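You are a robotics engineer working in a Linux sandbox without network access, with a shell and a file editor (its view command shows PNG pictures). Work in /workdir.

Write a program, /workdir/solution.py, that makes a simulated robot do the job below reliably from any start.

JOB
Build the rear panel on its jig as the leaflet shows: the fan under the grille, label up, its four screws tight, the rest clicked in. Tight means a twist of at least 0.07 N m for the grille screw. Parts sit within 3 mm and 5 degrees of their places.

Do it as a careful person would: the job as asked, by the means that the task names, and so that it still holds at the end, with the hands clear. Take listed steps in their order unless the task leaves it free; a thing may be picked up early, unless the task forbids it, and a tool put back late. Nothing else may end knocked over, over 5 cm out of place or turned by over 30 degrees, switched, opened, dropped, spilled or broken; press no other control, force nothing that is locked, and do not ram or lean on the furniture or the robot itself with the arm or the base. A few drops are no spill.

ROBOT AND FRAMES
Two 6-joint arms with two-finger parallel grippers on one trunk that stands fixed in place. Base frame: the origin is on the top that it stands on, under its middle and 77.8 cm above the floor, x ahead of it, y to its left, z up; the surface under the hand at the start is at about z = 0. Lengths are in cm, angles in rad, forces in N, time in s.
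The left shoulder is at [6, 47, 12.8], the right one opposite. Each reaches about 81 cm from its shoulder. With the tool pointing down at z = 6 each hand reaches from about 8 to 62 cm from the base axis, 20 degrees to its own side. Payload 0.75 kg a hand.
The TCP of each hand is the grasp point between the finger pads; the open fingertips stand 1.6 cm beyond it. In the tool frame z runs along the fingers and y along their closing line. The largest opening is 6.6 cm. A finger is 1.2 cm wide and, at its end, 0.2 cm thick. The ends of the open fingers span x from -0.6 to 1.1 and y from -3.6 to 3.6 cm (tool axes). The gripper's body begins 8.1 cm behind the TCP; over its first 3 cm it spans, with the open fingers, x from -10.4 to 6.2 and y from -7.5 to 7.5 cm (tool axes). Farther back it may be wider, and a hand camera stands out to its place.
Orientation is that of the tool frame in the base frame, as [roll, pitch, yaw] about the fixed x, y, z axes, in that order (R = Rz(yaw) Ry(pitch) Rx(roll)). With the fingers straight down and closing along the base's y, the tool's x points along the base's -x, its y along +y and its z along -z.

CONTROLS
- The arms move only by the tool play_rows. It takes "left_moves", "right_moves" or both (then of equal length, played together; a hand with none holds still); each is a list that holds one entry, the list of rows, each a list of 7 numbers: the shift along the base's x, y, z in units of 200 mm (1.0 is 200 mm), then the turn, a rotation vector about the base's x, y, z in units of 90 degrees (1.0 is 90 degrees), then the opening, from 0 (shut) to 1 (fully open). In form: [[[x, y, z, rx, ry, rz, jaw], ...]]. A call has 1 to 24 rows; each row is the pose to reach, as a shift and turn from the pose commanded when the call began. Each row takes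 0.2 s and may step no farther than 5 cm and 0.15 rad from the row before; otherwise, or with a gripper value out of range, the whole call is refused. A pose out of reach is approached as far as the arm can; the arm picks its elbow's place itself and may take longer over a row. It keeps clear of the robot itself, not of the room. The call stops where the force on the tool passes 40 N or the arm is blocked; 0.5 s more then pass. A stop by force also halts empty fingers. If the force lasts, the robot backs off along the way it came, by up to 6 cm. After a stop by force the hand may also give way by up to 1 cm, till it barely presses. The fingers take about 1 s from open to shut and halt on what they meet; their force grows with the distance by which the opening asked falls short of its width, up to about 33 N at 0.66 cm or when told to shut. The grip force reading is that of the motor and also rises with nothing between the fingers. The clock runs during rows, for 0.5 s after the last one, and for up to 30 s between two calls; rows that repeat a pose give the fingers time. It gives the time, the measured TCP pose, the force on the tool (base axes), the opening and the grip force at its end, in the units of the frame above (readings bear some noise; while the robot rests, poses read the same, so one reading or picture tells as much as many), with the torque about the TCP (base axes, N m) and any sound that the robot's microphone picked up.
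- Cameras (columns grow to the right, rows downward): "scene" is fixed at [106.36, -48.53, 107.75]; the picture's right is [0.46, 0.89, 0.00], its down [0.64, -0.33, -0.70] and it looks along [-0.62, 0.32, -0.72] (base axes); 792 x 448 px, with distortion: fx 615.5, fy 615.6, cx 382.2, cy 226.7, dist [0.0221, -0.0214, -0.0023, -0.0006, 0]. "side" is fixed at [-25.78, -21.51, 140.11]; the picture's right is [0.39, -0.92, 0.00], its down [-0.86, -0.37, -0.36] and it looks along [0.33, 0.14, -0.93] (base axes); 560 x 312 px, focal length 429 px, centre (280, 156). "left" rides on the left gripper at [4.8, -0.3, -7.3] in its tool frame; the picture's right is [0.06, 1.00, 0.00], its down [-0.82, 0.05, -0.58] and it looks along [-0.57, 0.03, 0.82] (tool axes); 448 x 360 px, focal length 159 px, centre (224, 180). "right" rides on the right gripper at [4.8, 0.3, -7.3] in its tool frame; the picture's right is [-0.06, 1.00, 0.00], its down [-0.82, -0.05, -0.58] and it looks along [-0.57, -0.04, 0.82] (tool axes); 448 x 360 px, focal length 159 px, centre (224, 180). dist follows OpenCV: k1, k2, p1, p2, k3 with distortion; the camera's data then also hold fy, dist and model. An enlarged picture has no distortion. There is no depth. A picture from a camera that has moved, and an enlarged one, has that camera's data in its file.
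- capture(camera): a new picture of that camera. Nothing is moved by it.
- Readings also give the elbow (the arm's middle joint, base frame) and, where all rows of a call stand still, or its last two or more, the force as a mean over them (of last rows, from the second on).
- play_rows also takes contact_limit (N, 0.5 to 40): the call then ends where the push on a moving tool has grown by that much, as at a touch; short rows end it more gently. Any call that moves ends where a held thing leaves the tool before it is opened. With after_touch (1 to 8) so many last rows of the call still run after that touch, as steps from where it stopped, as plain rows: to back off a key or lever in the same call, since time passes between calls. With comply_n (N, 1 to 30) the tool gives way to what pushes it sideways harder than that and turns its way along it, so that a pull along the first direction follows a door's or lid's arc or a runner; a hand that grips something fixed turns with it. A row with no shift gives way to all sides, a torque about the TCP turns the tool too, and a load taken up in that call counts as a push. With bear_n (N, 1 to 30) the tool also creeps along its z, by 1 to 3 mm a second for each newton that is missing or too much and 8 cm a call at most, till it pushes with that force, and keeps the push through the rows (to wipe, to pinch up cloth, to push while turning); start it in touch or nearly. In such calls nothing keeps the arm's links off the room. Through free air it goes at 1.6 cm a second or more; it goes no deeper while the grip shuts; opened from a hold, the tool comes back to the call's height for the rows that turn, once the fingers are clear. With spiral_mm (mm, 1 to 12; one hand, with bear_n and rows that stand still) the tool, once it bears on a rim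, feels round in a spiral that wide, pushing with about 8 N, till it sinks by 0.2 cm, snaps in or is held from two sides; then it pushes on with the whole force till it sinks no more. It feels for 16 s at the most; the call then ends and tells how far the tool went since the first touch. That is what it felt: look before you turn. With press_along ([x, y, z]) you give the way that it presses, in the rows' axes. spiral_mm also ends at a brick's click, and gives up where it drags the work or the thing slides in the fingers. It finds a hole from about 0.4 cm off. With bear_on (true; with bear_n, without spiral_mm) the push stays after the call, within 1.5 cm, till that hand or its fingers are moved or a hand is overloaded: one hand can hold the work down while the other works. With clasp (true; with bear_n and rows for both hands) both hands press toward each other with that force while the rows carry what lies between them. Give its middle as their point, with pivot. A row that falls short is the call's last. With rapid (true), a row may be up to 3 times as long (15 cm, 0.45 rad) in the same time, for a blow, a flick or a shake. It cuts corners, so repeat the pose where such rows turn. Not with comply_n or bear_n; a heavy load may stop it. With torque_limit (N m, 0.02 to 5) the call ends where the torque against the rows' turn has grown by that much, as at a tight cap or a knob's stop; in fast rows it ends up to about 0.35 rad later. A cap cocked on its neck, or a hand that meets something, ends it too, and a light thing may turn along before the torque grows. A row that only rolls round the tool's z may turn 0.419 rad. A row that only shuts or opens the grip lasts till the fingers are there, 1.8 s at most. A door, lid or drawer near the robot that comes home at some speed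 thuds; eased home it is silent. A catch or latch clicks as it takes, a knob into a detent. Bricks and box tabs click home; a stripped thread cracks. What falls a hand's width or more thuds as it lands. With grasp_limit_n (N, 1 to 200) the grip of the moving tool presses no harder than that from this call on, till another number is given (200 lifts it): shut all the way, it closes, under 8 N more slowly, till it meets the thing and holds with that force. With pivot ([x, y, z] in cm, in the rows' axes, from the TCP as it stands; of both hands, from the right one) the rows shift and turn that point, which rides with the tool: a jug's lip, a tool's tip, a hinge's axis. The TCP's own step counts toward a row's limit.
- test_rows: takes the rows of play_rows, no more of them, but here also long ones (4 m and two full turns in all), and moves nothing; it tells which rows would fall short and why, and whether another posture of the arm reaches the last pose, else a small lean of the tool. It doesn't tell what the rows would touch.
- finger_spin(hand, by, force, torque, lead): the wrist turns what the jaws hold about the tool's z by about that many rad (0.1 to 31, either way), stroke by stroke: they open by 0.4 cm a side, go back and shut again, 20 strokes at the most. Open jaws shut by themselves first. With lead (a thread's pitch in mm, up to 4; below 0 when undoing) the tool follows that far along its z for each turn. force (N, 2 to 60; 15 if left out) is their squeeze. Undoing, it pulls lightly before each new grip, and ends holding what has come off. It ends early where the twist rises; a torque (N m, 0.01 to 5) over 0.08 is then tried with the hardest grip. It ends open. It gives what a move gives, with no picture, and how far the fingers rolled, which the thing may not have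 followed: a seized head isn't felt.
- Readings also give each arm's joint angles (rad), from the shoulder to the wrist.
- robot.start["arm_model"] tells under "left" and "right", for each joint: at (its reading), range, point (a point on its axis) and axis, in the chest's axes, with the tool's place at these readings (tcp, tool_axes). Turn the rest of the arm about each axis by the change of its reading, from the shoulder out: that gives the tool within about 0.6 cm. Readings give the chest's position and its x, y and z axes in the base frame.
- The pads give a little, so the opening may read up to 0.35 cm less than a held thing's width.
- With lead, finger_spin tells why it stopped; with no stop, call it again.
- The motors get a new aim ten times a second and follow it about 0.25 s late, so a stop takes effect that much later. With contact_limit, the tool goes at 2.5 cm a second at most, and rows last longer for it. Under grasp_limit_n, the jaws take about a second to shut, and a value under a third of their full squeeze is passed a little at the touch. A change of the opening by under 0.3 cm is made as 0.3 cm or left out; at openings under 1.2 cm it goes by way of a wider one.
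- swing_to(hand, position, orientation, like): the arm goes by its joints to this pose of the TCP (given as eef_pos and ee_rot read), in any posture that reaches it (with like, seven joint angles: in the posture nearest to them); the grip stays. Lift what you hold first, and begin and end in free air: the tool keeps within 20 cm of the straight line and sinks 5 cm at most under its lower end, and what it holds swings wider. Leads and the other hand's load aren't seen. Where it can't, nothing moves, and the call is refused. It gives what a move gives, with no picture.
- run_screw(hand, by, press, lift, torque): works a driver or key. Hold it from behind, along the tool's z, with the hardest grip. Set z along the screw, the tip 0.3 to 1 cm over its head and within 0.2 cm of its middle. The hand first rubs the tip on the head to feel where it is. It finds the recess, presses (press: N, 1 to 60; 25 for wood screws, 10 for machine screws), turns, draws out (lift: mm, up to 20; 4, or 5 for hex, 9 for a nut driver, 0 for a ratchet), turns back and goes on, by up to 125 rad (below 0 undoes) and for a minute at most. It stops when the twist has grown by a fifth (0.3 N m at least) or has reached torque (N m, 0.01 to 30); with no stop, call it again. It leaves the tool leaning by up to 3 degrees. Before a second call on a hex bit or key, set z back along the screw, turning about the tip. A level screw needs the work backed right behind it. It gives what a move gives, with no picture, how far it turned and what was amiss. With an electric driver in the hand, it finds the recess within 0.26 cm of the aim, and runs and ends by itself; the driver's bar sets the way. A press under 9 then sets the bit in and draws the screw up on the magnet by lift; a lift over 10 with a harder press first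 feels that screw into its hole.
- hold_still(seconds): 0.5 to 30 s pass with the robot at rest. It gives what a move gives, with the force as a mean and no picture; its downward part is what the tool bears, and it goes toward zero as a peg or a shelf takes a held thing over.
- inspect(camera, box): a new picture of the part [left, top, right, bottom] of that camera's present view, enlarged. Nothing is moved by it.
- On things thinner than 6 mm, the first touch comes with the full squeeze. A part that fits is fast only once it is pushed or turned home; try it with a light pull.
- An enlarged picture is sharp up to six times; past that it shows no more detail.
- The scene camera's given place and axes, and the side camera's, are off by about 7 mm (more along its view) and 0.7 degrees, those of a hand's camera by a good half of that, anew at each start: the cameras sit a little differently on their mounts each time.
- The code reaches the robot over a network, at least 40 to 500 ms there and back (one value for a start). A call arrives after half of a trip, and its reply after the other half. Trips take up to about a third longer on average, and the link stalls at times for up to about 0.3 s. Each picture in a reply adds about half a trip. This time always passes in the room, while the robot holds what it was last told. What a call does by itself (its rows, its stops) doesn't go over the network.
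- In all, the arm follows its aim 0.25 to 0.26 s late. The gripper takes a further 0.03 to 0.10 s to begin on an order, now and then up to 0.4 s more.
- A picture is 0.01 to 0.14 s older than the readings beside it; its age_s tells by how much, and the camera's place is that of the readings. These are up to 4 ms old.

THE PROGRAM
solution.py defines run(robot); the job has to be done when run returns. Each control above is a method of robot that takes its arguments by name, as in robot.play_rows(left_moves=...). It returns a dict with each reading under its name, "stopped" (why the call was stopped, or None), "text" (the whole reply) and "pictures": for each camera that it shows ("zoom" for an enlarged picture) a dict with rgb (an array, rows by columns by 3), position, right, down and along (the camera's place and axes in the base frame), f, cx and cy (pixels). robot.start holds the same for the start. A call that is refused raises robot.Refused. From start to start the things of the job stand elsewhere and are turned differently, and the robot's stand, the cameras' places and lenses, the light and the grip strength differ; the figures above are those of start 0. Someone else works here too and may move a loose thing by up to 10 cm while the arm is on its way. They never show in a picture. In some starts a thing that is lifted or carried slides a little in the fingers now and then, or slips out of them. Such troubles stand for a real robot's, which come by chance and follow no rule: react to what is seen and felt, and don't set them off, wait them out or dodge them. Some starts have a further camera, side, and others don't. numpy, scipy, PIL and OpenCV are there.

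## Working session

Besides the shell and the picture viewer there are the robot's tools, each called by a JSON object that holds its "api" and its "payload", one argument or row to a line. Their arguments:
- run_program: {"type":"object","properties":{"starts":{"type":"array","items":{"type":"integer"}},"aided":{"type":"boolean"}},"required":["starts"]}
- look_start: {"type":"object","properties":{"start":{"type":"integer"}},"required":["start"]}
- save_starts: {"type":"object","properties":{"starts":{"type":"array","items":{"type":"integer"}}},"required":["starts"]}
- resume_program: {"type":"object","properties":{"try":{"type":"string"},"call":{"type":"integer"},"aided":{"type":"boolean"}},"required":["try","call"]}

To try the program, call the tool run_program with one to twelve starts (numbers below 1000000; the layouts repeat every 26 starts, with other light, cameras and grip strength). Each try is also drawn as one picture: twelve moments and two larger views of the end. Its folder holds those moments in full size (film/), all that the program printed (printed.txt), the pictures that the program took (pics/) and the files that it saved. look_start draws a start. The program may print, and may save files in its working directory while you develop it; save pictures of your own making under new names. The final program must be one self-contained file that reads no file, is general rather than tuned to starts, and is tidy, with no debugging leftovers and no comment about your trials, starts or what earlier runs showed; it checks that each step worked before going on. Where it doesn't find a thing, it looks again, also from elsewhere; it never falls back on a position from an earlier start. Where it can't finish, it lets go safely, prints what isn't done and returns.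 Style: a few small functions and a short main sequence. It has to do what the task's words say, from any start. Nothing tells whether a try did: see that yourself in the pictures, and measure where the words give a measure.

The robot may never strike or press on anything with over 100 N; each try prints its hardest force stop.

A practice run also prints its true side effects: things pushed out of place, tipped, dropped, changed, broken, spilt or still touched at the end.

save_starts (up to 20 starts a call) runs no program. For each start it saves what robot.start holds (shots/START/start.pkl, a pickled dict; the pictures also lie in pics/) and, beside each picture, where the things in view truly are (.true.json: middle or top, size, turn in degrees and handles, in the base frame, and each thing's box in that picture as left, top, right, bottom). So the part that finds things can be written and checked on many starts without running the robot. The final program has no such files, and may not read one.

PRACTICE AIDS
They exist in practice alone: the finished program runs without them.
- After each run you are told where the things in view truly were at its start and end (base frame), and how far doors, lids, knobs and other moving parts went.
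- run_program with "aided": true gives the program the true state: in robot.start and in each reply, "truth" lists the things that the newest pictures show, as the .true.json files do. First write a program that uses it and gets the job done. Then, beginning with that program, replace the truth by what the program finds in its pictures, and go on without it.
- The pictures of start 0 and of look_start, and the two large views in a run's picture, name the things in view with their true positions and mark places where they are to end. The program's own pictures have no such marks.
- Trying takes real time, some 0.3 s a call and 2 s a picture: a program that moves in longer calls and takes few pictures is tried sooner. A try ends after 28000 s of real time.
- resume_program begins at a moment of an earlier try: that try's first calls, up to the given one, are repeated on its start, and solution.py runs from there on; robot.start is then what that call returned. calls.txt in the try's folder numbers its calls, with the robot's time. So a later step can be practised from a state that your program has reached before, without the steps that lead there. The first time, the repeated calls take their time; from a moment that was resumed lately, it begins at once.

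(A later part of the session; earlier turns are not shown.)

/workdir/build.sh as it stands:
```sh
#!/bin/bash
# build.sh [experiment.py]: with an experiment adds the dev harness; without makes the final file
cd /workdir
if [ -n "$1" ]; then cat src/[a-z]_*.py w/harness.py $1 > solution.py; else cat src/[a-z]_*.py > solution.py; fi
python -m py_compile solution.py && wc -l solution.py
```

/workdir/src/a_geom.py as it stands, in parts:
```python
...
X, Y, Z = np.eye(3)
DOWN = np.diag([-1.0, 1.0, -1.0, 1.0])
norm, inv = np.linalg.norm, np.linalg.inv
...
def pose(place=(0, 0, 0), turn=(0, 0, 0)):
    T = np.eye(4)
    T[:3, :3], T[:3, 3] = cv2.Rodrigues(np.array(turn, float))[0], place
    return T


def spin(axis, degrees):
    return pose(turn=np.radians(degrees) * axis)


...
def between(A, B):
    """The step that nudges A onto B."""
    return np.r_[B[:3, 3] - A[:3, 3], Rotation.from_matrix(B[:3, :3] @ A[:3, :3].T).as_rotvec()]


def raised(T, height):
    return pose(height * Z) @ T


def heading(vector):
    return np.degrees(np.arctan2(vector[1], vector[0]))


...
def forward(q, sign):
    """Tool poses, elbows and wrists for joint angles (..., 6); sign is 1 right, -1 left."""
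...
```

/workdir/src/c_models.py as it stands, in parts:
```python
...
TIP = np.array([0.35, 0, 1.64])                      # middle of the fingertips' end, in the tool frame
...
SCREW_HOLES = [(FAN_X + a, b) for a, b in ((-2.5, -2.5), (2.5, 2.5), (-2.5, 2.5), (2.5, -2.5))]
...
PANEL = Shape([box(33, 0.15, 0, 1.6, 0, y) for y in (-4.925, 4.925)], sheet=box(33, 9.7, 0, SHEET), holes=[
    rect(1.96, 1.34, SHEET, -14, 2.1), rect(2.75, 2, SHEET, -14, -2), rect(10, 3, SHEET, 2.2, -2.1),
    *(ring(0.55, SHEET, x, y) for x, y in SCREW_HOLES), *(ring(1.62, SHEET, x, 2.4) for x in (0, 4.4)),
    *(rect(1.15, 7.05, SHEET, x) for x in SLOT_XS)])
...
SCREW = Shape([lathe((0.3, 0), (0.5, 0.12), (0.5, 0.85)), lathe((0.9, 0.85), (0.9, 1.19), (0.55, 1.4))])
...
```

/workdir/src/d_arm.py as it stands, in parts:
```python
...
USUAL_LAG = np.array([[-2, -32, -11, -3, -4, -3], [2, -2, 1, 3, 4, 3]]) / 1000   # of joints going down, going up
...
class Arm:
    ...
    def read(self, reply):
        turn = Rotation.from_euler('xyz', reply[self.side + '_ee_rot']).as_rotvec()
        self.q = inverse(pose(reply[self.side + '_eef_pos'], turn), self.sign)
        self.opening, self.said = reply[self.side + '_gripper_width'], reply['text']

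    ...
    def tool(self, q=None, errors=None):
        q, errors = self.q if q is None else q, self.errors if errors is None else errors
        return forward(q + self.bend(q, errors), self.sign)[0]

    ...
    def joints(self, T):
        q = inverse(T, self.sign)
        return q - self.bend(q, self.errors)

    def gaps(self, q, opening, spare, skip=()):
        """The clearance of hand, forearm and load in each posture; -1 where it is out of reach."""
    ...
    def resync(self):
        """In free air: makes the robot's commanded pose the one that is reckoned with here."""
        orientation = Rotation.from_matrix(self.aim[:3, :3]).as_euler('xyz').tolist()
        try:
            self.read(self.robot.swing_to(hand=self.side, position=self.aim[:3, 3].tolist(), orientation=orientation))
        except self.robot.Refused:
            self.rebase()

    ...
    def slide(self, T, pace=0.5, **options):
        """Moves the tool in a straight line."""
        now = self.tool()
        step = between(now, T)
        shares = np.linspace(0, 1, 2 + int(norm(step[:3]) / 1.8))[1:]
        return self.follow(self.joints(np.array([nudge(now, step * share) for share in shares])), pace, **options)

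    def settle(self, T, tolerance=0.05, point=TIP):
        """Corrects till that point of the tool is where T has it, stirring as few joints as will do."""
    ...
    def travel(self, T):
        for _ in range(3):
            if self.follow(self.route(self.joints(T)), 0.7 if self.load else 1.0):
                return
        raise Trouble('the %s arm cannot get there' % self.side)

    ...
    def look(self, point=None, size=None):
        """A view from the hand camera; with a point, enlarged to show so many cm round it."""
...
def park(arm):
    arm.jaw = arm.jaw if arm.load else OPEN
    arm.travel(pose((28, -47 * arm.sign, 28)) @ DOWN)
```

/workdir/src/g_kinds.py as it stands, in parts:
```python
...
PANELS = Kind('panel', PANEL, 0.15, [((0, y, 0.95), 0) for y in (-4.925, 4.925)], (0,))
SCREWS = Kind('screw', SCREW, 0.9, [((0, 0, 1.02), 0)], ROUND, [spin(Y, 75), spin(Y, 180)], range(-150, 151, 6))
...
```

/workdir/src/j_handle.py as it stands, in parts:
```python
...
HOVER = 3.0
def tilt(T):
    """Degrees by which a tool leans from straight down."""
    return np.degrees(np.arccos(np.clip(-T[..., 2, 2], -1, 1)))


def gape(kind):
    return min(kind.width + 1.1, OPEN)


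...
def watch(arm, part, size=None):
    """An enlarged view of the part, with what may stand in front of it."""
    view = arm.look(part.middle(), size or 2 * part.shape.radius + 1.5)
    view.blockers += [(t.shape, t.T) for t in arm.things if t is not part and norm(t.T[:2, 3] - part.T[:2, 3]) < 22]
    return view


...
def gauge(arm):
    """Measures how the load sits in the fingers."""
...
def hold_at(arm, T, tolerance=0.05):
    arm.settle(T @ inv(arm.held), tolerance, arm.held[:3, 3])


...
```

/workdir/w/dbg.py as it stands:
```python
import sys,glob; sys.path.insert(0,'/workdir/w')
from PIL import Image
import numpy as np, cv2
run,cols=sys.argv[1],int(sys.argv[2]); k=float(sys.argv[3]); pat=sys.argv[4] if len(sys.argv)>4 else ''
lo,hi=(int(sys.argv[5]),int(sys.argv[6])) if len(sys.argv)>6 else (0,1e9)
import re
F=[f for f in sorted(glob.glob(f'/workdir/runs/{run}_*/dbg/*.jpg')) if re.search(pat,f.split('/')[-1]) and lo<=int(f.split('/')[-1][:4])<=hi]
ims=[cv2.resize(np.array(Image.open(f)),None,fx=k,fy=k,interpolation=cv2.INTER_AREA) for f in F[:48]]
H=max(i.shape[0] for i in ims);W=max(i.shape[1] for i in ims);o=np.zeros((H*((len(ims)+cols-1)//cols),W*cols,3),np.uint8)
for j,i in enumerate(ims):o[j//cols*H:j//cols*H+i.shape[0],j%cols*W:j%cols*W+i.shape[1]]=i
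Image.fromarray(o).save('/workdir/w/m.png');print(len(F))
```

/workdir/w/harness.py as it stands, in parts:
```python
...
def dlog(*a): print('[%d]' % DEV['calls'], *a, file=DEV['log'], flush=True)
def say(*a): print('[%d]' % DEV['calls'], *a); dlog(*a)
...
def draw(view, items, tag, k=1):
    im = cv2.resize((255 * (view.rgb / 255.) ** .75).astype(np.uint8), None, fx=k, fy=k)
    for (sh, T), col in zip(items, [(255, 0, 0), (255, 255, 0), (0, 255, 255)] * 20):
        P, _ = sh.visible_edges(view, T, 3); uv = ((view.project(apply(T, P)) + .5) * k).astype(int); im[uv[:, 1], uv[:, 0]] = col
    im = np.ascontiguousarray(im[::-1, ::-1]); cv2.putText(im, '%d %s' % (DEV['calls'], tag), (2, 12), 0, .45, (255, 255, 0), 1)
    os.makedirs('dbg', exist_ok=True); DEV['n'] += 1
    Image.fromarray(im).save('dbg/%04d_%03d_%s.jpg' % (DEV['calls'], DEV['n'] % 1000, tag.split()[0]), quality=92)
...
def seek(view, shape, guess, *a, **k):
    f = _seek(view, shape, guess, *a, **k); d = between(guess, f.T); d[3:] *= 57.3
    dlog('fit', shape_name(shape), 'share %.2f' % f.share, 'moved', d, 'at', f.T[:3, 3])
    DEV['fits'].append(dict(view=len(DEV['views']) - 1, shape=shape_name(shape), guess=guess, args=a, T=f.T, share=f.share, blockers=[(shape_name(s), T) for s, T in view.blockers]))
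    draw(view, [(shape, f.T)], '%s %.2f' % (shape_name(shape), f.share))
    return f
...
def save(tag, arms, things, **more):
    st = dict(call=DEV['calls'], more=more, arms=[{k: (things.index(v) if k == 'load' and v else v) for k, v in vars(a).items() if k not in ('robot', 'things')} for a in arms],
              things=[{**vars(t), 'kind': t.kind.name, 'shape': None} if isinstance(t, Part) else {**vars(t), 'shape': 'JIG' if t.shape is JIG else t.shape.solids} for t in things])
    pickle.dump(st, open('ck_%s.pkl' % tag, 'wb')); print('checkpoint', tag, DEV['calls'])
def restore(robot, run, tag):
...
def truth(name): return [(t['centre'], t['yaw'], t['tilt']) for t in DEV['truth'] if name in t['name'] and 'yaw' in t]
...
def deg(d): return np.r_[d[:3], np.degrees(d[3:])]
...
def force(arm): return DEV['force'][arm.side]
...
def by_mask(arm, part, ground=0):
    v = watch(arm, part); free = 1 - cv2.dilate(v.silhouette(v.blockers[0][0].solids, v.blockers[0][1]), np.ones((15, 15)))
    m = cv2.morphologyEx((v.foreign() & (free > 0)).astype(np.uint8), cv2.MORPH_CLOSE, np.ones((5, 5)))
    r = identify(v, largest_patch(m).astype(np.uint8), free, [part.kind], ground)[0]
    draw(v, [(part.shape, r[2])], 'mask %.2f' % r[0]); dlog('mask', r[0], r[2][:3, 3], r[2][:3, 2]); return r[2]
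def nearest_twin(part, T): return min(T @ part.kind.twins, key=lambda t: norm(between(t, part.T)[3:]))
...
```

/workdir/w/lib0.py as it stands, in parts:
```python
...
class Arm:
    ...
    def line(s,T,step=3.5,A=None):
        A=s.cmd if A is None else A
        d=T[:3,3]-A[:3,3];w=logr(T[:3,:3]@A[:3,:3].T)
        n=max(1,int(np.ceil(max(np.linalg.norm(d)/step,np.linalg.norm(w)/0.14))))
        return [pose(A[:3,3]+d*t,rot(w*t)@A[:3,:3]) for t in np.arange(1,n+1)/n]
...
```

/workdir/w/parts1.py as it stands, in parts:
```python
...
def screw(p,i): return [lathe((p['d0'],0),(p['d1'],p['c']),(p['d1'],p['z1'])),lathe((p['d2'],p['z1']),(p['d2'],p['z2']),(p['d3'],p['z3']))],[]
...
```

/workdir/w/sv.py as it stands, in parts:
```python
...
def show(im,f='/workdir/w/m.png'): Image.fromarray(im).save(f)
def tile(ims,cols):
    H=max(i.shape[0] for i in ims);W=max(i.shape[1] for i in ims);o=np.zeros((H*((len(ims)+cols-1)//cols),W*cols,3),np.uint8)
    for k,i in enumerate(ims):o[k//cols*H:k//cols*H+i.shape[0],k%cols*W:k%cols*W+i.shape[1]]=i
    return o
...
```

View /workdir/w/m.png

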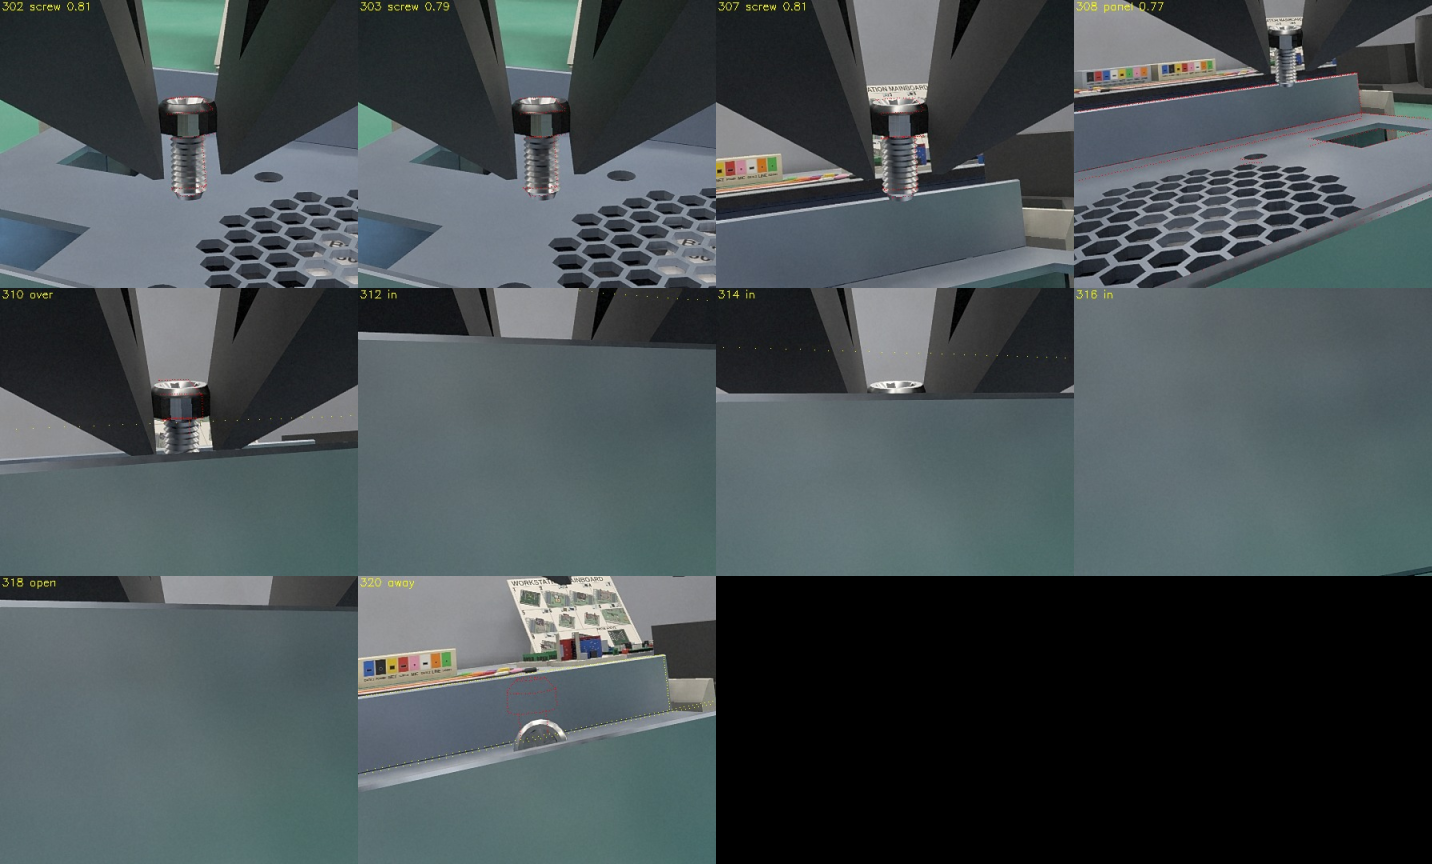

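```bash
cd /workdir; cat >> w/sv.py <<'EOF'
def plot(series,title='',W=260,H=200,ylim=None):
    im=np.full((H,W,3),255,np.uint8);xs=np.concatenate([s[0] for s in series]);ys=np.concatenate([s[1] for s in series])
    x0,x1=xs.min(),xs.max();y0,y1=ylim or (ys.min(),ys.max());X=lambda x:int(5+(x-x0)/(x1-x0+1e-9)*(W-10));Y=lambda y:int(H-5-(y-y0)/(y1-y0+1e-9)*(H-20))
    st=next(s for s in (.01,.02,.05,.1,.2,.5,1,2,5,10,20,50,100,1000) if (y1-y0)/s<8)
    for y in np.arange(np.ceil(y0/st)*st,y1,st): cv2.line(im,(0,Y(y)),(W,Y(y)),(200,200,200));cv2.putText(im,'%g'%round(y,3),(0,Y(y)),0,.35,(0,0,0))
    if x0<0<x1: cv2.line(im,(X(0),0),(X(0),H),(200,200,200))
    for x,y,c in series:
        for a,b in zip(x,y): cv2.circle(im,(X(a),Y(b)),1,dict(k=(0,0,0),b=(0,0,255),r=(255,0,0),g=(0,160,0))[c],-1)
    cv2.putText(im,title,(40,10),0,.4,(0,0,0));return im
EOF
cat > w/t12.py <<'EOF'
exec(open('/workdir/w/sv.py').read())
ims=[]
for s in (4,14):
  L=pickle.load(open(f'/workdir/runs/032_start{s}/log.pkl','rb'))
  for side in ('left','right'):
    D=[d for d in L if d['side']==side]; print(s,side,len(D),sum(not d['ok'] for d in D))
    for j in range(6):
        S=[]
        for tag,c in (('travel','k'),('slide','b'),('small','r'),('raw','g')):
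            E=[d for d in D if d['tag']==tag]
            mv=np.array([d['q'][j]-d['q0'][j] for d in E])*1e3; sl=np.array([d['aims'][-1][j]-d['q'][j] for d in E])*1e3
            S.append((np.arcsinh(mv/2),sl,c))
        ims.append(plot(S,f'{s} {side} J{j+1}',ylim=(-50,20) if j==1 else (-25,25)))
show(tile(ims,6))
EOF
python w/t12.py
```

```text
4 left 145 0
4 right 145 0
14 left 145 0
14 right 145 0
```

View /workdir/w/m.png

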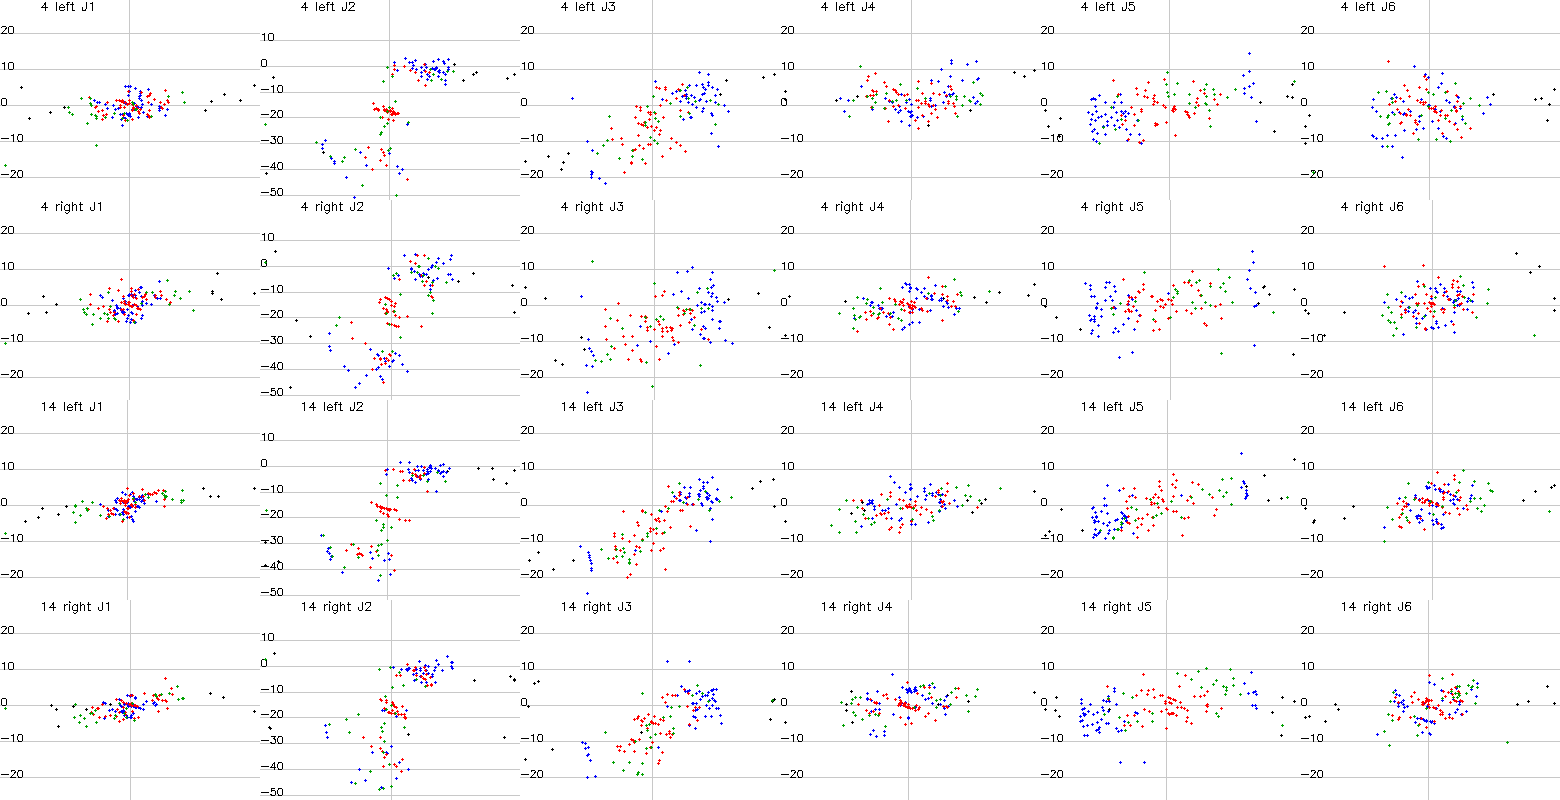

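```bash
cd /workdir; cat > w/t13.py <<'EOF'
exec(open('/workdir/w/sv.py').read())
def jac(q,sign):
    T=forward(q+1e-4*np.eye(7,6,-1),sign)[0]; return np.array([between(T[0],t) for t in T[1:]]).T/1e-4*np.repeat([.01,1],3)[:,None]
ims=[]
for s,side in ((4,'left'),(14,'right')):
    L=pickle.load(open(f'/workdir/runs/032_start{s}/log.pkl','rb')); sign=1 if side=='right' else -1
    D=[d for d in L if d['side']==side]
    tau=np.array([jac(d['q'],sign).T@np.r_[d['F'],d['M']] for d in D]); sl=np.array([d['aims'][-1]-d['q'] for d in D])*1e3
    for j in range(6): ims.append(plot([(sl[:,j],tau[:,j],'b')],f'{side} tau{j+1} vs slack'))
    for j in range(6): ims.append(plot([(np.arange(len(D)),sl[:,j],'b')],f'{side} slack{j+1} by call'))
    # residual of a backlash model, autocorrelation
    mv=np.array([d['q']-d['q0'] for d in D])*1e3
    for j in range(6):
        ok=abs(mv[:,j])>3; A=np.c_[np.ones(len(D)),np.sign(mv[:,j])]; c=np.linalg.lstsq(A[ok],sl[ok,j],rcond=None)[0]; r=(sl[:,j]-A@c)[ok]
        print(side,j+1,c,'sd %.1f'%r.std(),'step sd %.1f'%(np.diff(r).std()/1.41),'lag2 %.1f'%((r[2:]-r[:-2]).std()/1.41))
show(tile(ims,6))
EOF
python w/t13.py
```

```text
left 1 [-0.68  1.18] sd 3.2 step sd 2.4 lag2 2.3
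left 2 [-18.05  16.11] sd 5.2 step sd 4.6 lag2 5.6
left 3 [-6.29  7.37] sd 5.0 step sd 4.5 lag2 5.4
left 4 [3.05 0.43] sd 3.7 step sd 2.7 lag2 3.0
left 5 [-0.54  2.95] sd 4.1 step sd 3.7 lag2 4.0
left 6 [-2.14  0.97] sd 4.8 step sd 4.0 lag2 4.1
right 1 [-0.21  2.1 ] sd 1.9 step sd 1.9 lag2 1.9
right 2 [-14.27  11.18] sd 8.0 step sd 8.0 lag2 7.2
right 3 [-5.34  5.98] sd 4.6 step sd 4.3 lag2 4.4
right 4 [-0.11  1.29] sd 3.0 step sd 2.5 lag2 2.5
right 5 [-0.18  2.51] sd 4.0 step sd 3.6 lag2 3.9
right 6 [0.3  1.66] sd 3.3 step sd 3.5 lag2 3.0
```

View /workdir/w/m.png

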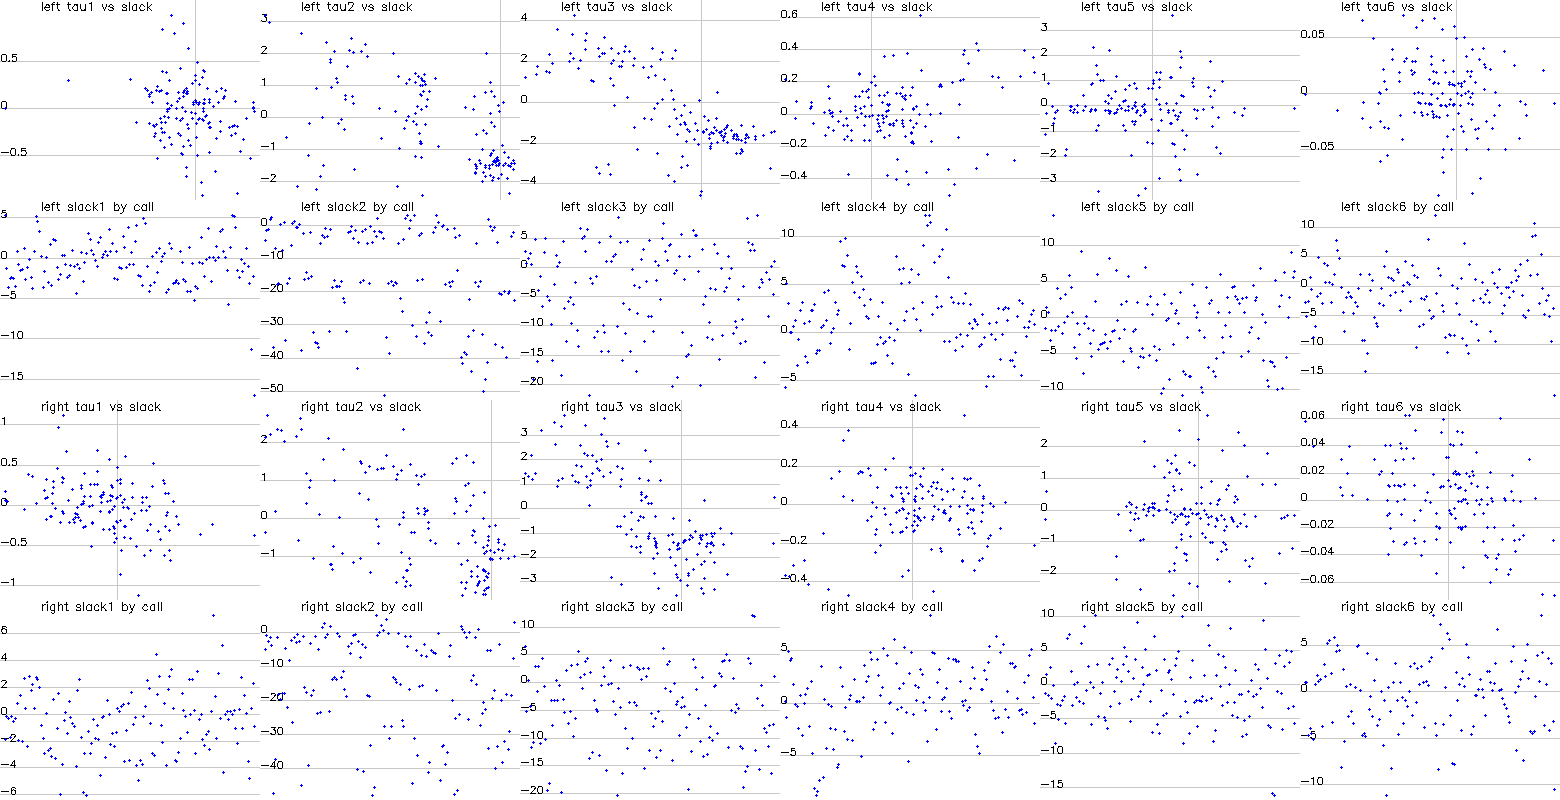

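```bash
cd /workdir
cat > exp/e9.py <<'EOF'
def experiment(robot):
    arms, things, jig = restore(robot, '023', 'e'); L, R = arms
    for a in arms: a.lag = USUAL_LAG; a.resync()
    of = lambda k: [t for t in things if getattr(t, 'kind', None) is k]
    panel, = of(PANELS); screw = of(SCREWS)[1]; arm = R
    screw.T = pose((13.23, -8.76, 0.21)) @ spin(Z, heading((.1, .96))) @ spin(Y, 75)
    grip = pose((0, 0, 1.02)) @ spin(Y, -38) @ spin(Z, 180) @ DOWN @ pose((0, 0, .3) - TIP); say(tilt(screw.T @ grip), (screw.T @ grip)[:3, 0], inv(grip)[:3, 3])
    arm.jaw = gape(SCREWS); arm.travel(screw.T @ grip @ pose(-HOVER * Z)); screw.T = nearest_twin(screw, by_mask(arm, screw))
    arm.slide(screw.T @ grip @ pose(-1 * Z)); screw.T = nearest_twin(screw, by_mask(arm, screw))
    arm.slide(screw.T @ grip, .2, learn=False); say(deg(between(screw.T @ grip @ pose(TIP), arm.tool() @ pose(TIP))))
    arm.settle(screw.T @ grip, .08); draw(watch(arm, screw), [(SCREW, screw.T)], 'down')
    arm.grip(0); draw(watch(arm, screw), [(SCREW, screw.T)], 'shut'); arm.load, arm.held = screw, inv(arm.tool()) @ screw.T
    arm.slide(raised(arm.tool(), 3)); h = arm.held
    gauge(arm); gauge(arm); say(deg(between(h, arm.held)), arm.opening)
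    goal = panel.T @ pose((*SCREW_HOLES[0], 0))
    tools = goal @ screw.kind.twins @ inv(arm.held); q = arm.joints(tools); g = arm.gaps(q, 1.5, .3, [screw])
    for t, a, b in zip(tools, q, g):
        if b > -1: dlog(t[:3, 2], a, b)
    ok = np.flatnonzero((g > .03) & (q[:, 4] > .55)); best = ok[np.argmax(q[ok, 2])]; target = goal @ screw.kind.twins[best]; say(tools[best][:3, 2], q[best])
    arm.travel(raised(target, 1.5) @ inv(arm.held)); gauge(arm)
    v = arm.look(target[:3, 3] + Z * .5, 7); v.blockers.append((SCREW, screw.T)); f = seek(v, PANEL, panel.T, (.1, .1, .03, .005, .005, .005), pose(target[:3, 3]))
    target = f.T @ inv(panel.T) @ target; say('local', deg(between(goal, f.T @ inv(panel.T) @ goal)))
    hold_at(arm, raised(target, .4), .04); say(deg(between(target, arm.tool() @ arm.held))); screw.T = arm.tool() @ arm.held
    draw(watch(arm, screw, 4), [(SCREW, screw.T), (PANEL, f.T)], 'over')
    save('h', arms, things, target=target)
    for d in (0.05, -0.15, -0.4):
        arm.slide(raised(target, d) @ inv(arm.held), .1, learn=False); say(d, deg(between(target, arm.tool() @ arm.held)), force(arm)); screw.T = arm.tool() @ arm.held
        draw(watch(arm, screw, 4), [(SCREW, screw.T), (PANEL, f.T)], 'in'); say(truth('screw')[0])
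    save('i', arms, things, target=target)
    arm.grip(1.5); draw(watch(arm, screw, 4), [(SCREW, screw.T), (PANEL, f.T)], 'open'); say(truth('screw')[0]); arm.load = None
    arm.slide(arm.tool() @ pose(-HOVER * Z)); draw(watch(arm, screw, 4), [(SCREW, screw.T), (PANEL, f.T)], 'away'); say(truth('screw')[0])
    park(arm); save('j', arms, things, target=target)
EOF
./build.sh exp/e9.py
```

```text
1060 solution.py
```

{"api": "resume_program", "payload": {
  "try": "023_start0",
  "call": 269,
  "aided": true
}}

```text
start 0: the program ran to its end; ended at 490 s after 2 calls; force stops 0; side effects: none; picture: runs/033_start0/film.png
truly, at the start (base frame, cm): exhaust fan middle [15.1, -4.4, 1.3], turned -85.0 degrees; rear panel middle [40.4, 1.8, 0.8], turned -90.0 degrees; grille screw middle [32.8, -8.6, 0.7], turned 41.0 degrees; grille screw middle [26.7, -5.8, 1.4], turned -34.0 degrees; grille screw middle [36.3, -19.0, 0.4], turned 0.0 degrees; power inlet middle [33.5, 45.3, 1.3], turned 176.0 degrees; snap-in rocker middle [25.5, 34.8, 0.8], turned -49.0 degrees; port blank middle [33.0, 25.5, 0.9], turned -155.0 degrees; grommet middle [22.8, -46.9, 0.7], turned 113.0 degrees; grommet middle [14.6, -30.0, 0.7], turned 161.0 degrees; slot blank middle [49.0, 23.5, 0.9], turned -67.0 degrees; slot blank middle [40.6, 37.5, 0.9], turned 177.0 degrees; slot blank middle [21.9, 27.4, 0.9], turned -115.0 degrees; slot blank middle [17.6, 15.4, 0.9], turned -177.0 degrees; cross screwdriver middle [34.5, -28.6, 10.1], turned -90.0 degrees; rear panel leaflet middle [59.3, -2.6, 13.3], turned -89.0 degrees
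truly, at the end (base frame, cm): exhaust fan middle [25.8, 6.0, 2.3], turned -90.0 degrees; rear panel middle [25.8, -2.0, 4.3], turned -90.0 degrees; grille screw middle [32.8, -8.6, 0.7], turned 41.0 degrees; grille screw middle [36.3, -19.0, 0.4], turned -42.0 degrees; power inlet middle [33.5, 45.3, 1.3], turned 176.0 degrees; snap-in rocker middle [25.5, 34.8, 0.8], turned -49.0 degrees; port blank middle [33.0, 25.5, 0.9], turned -155.0 degrees; grommet middle [22.8, -46.9, 0.7], turned 113.0 degrees; grommet middle [14.6, -30.0, 0.7], turned 161.0 degrees; slot blank middle [49.0, 23.5, 0.9], turned -67.0 degrees; slot blank middle [40.6, 37.5, 0.9], turned 177.0 degrees; slot blank middle [21.9, 27.4, 0.9], turned -115.0 degrees; slot blank middle [17.6, 15.4, 0.9], turned -177.0 degrees; electric cross screwdriver middle [34.4, -37.3, 15.9], turned -90.0 degrees; way bar (green end pushed in: it drives in; red: o middle [33.9, -37.3, 10.8], slid to 0.5 (shut -0.5, open 0.5); cross screwdriver middle [34.5, -28.6, 10.1], turned -90.0 degrees
truly, parts that move: way bar (green end pushed in: it drives in; red: o slides from -5 (shut) to 5 (open) mm: 5 at the start, 5 to 5 on the way, 5 at the end
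[271] 37.0 [ 0.08  0.79 -0.6 ] [-0.28  0.    2.14]
Traceback (most recent call last):
  File "solution.py", line 1006, in run
    try: experiment(Spy(robot))
         ~~~~~~~~~~^^^^^^^^^^^^
  File "solution.py", line 1036, in experiment
    arm.jaw = gape(SCREWS); arm.travel(screw.T @ grip @ pose(-HOVER * Z)); screw.T = nearest_twin(screw, by_mask(arm, screw))
                            ~~~~~~~~~~^^^^^^^^^^^^^^^^^^^^^^^^^^^^^^^^^^^
  File "solution.py", line 535, in travel
    if self.follow(self.route(self.joints(T)), 0.7 if self.load else 1.0):
                   ~~~~~~~~~~^^^^^^^^^^^^^^^^
  File "solution.py", line 531, in route
    raise Trouble('no clear way for the %s arm' % self.side)
<run_path>.Trouble: no clear way for the right arm

real 5 s, 271 calls
```

```bash
cd /workdir; python w/dbg.py 033 5 .7; cut -c1-200 runs/033_start0/dev.txt | grep -v play_rows | tail -n +5
```

```text
Traceback (most recent call last):
  File "/workdir/w/dbg.py", line 9, in <module>
    H=max(i.shape[0] for i in ims);W=max(i.shape[1] for i in ims);o=np.zeros((H*((len(ims)+cols-1)//cols),W*cols,3),np.uint8)
ValueError: max() iterable argument is empty
```

View /workdir/w/m.png

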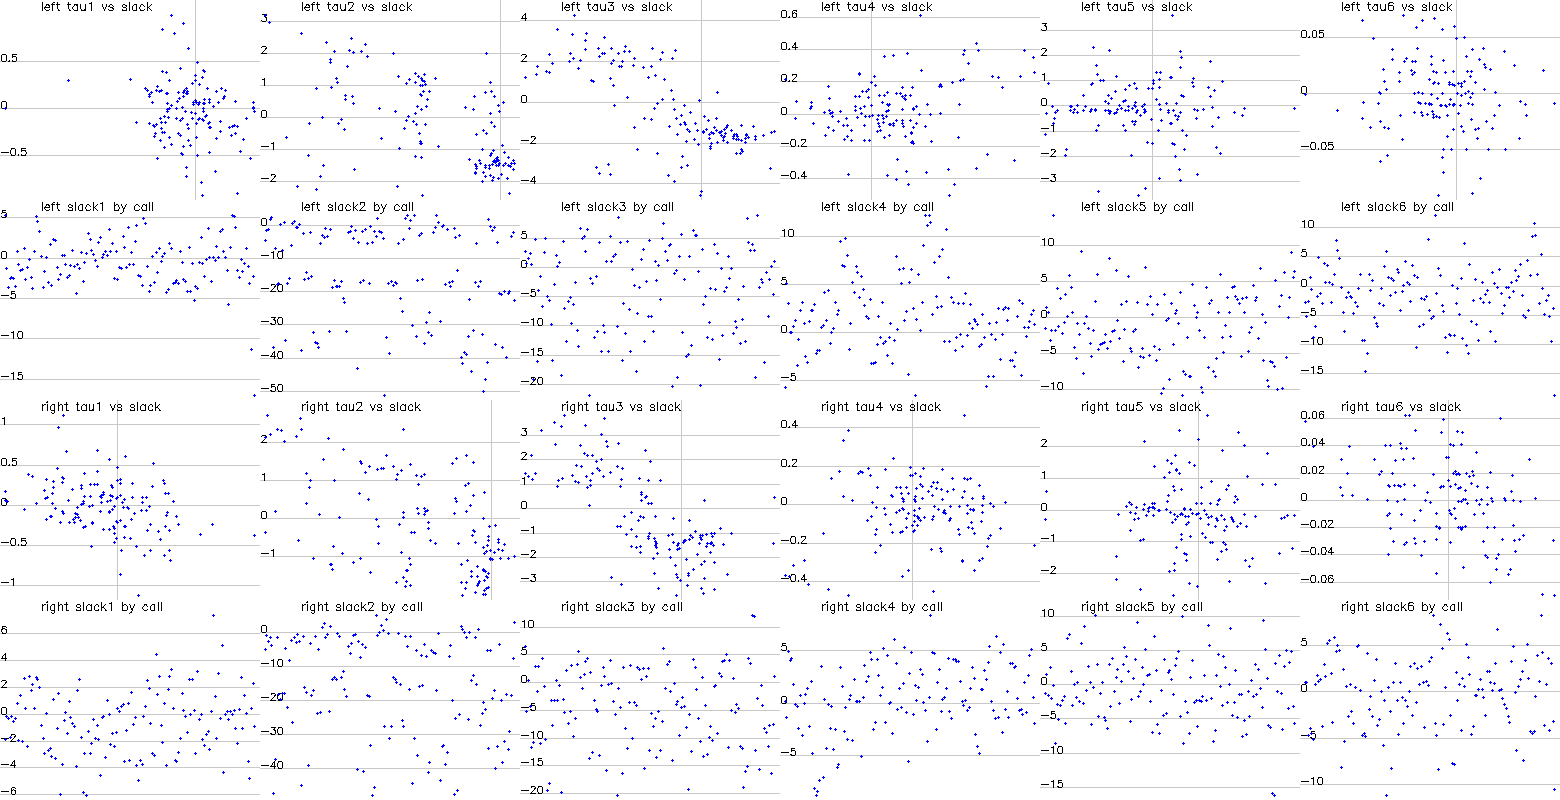

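```bash
cd /workdir && ls && wc -l src/*.py w/*.py exp/*.py && cat build.sh
```

```text
__pycache__
build.sh
exp
pics
runs
shots
solution.py
src
start0
w
   101 src/a_geom.py
   204 src/b_vision.py
    57 src/c_models.py
   225 src/d_arm.py
   116 src/e_calib.py
    27 src/f_room.py
    49 src/g_kinds.py
    42 src/h_find.py
   115 src/j_handle.py
    31 w/ba1.py
    18 w/ba2.py
    53 w/cal1.py
    11 w/dbg.py
    37 w/dv.py
    22 w/fing.py
    37 w/fing2.py
     7 w/fing3.py
   149 w/fit0.py
    12 w/fr1.py
    28 w/fr2.py
    92 w/harness.py
    19 w/kin1.py
    91 w/lib0.py
    50 w/lib1.py
    24 w/models0.py
    14 w/mont.py
    30 w/parts1.py
    13 w/sum.py
    26 w/sv.py
     7 w/t1.py
     5 w/t10.py
     7 w/t11.py
    14 w/t12.py
    16 w/t13.py
     9 w/t2.py
     7 w/t3.py
    13 w/t4.py
    12 w/t5.py
    20 w/t6.py
    19 w/t7.py
    14 w/t8.py
    10 w/t9.py
     6 w/v1.py
     7 w/v2.py
    36 w/vis0.py
    15 exp/e1.py
    24 exp/e10.py
    12 exp/e11.py
    22 exp/e12.py
    35 exp/e2.py
    32 exp/e3.py
    30 exp/e4.py
    14 exp/e5.py
    23 exp/e6.py
    15 exp/e7.py
    12 exp/e8.py
    32 exp/e9.py
  2168 total
#!/bin/bash
# build.sh [experiment.py]: with an experiment adds the dev harness; without makes the final file
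cd /workdir
if [ -n "$1" ]; then cat src/[a-z]_*.py w/harness.py $1 > solution.py; else cat src/[a-z]_*.py > solution.py; fi
python -m py_compile solution.py && wc -l solution.py
```

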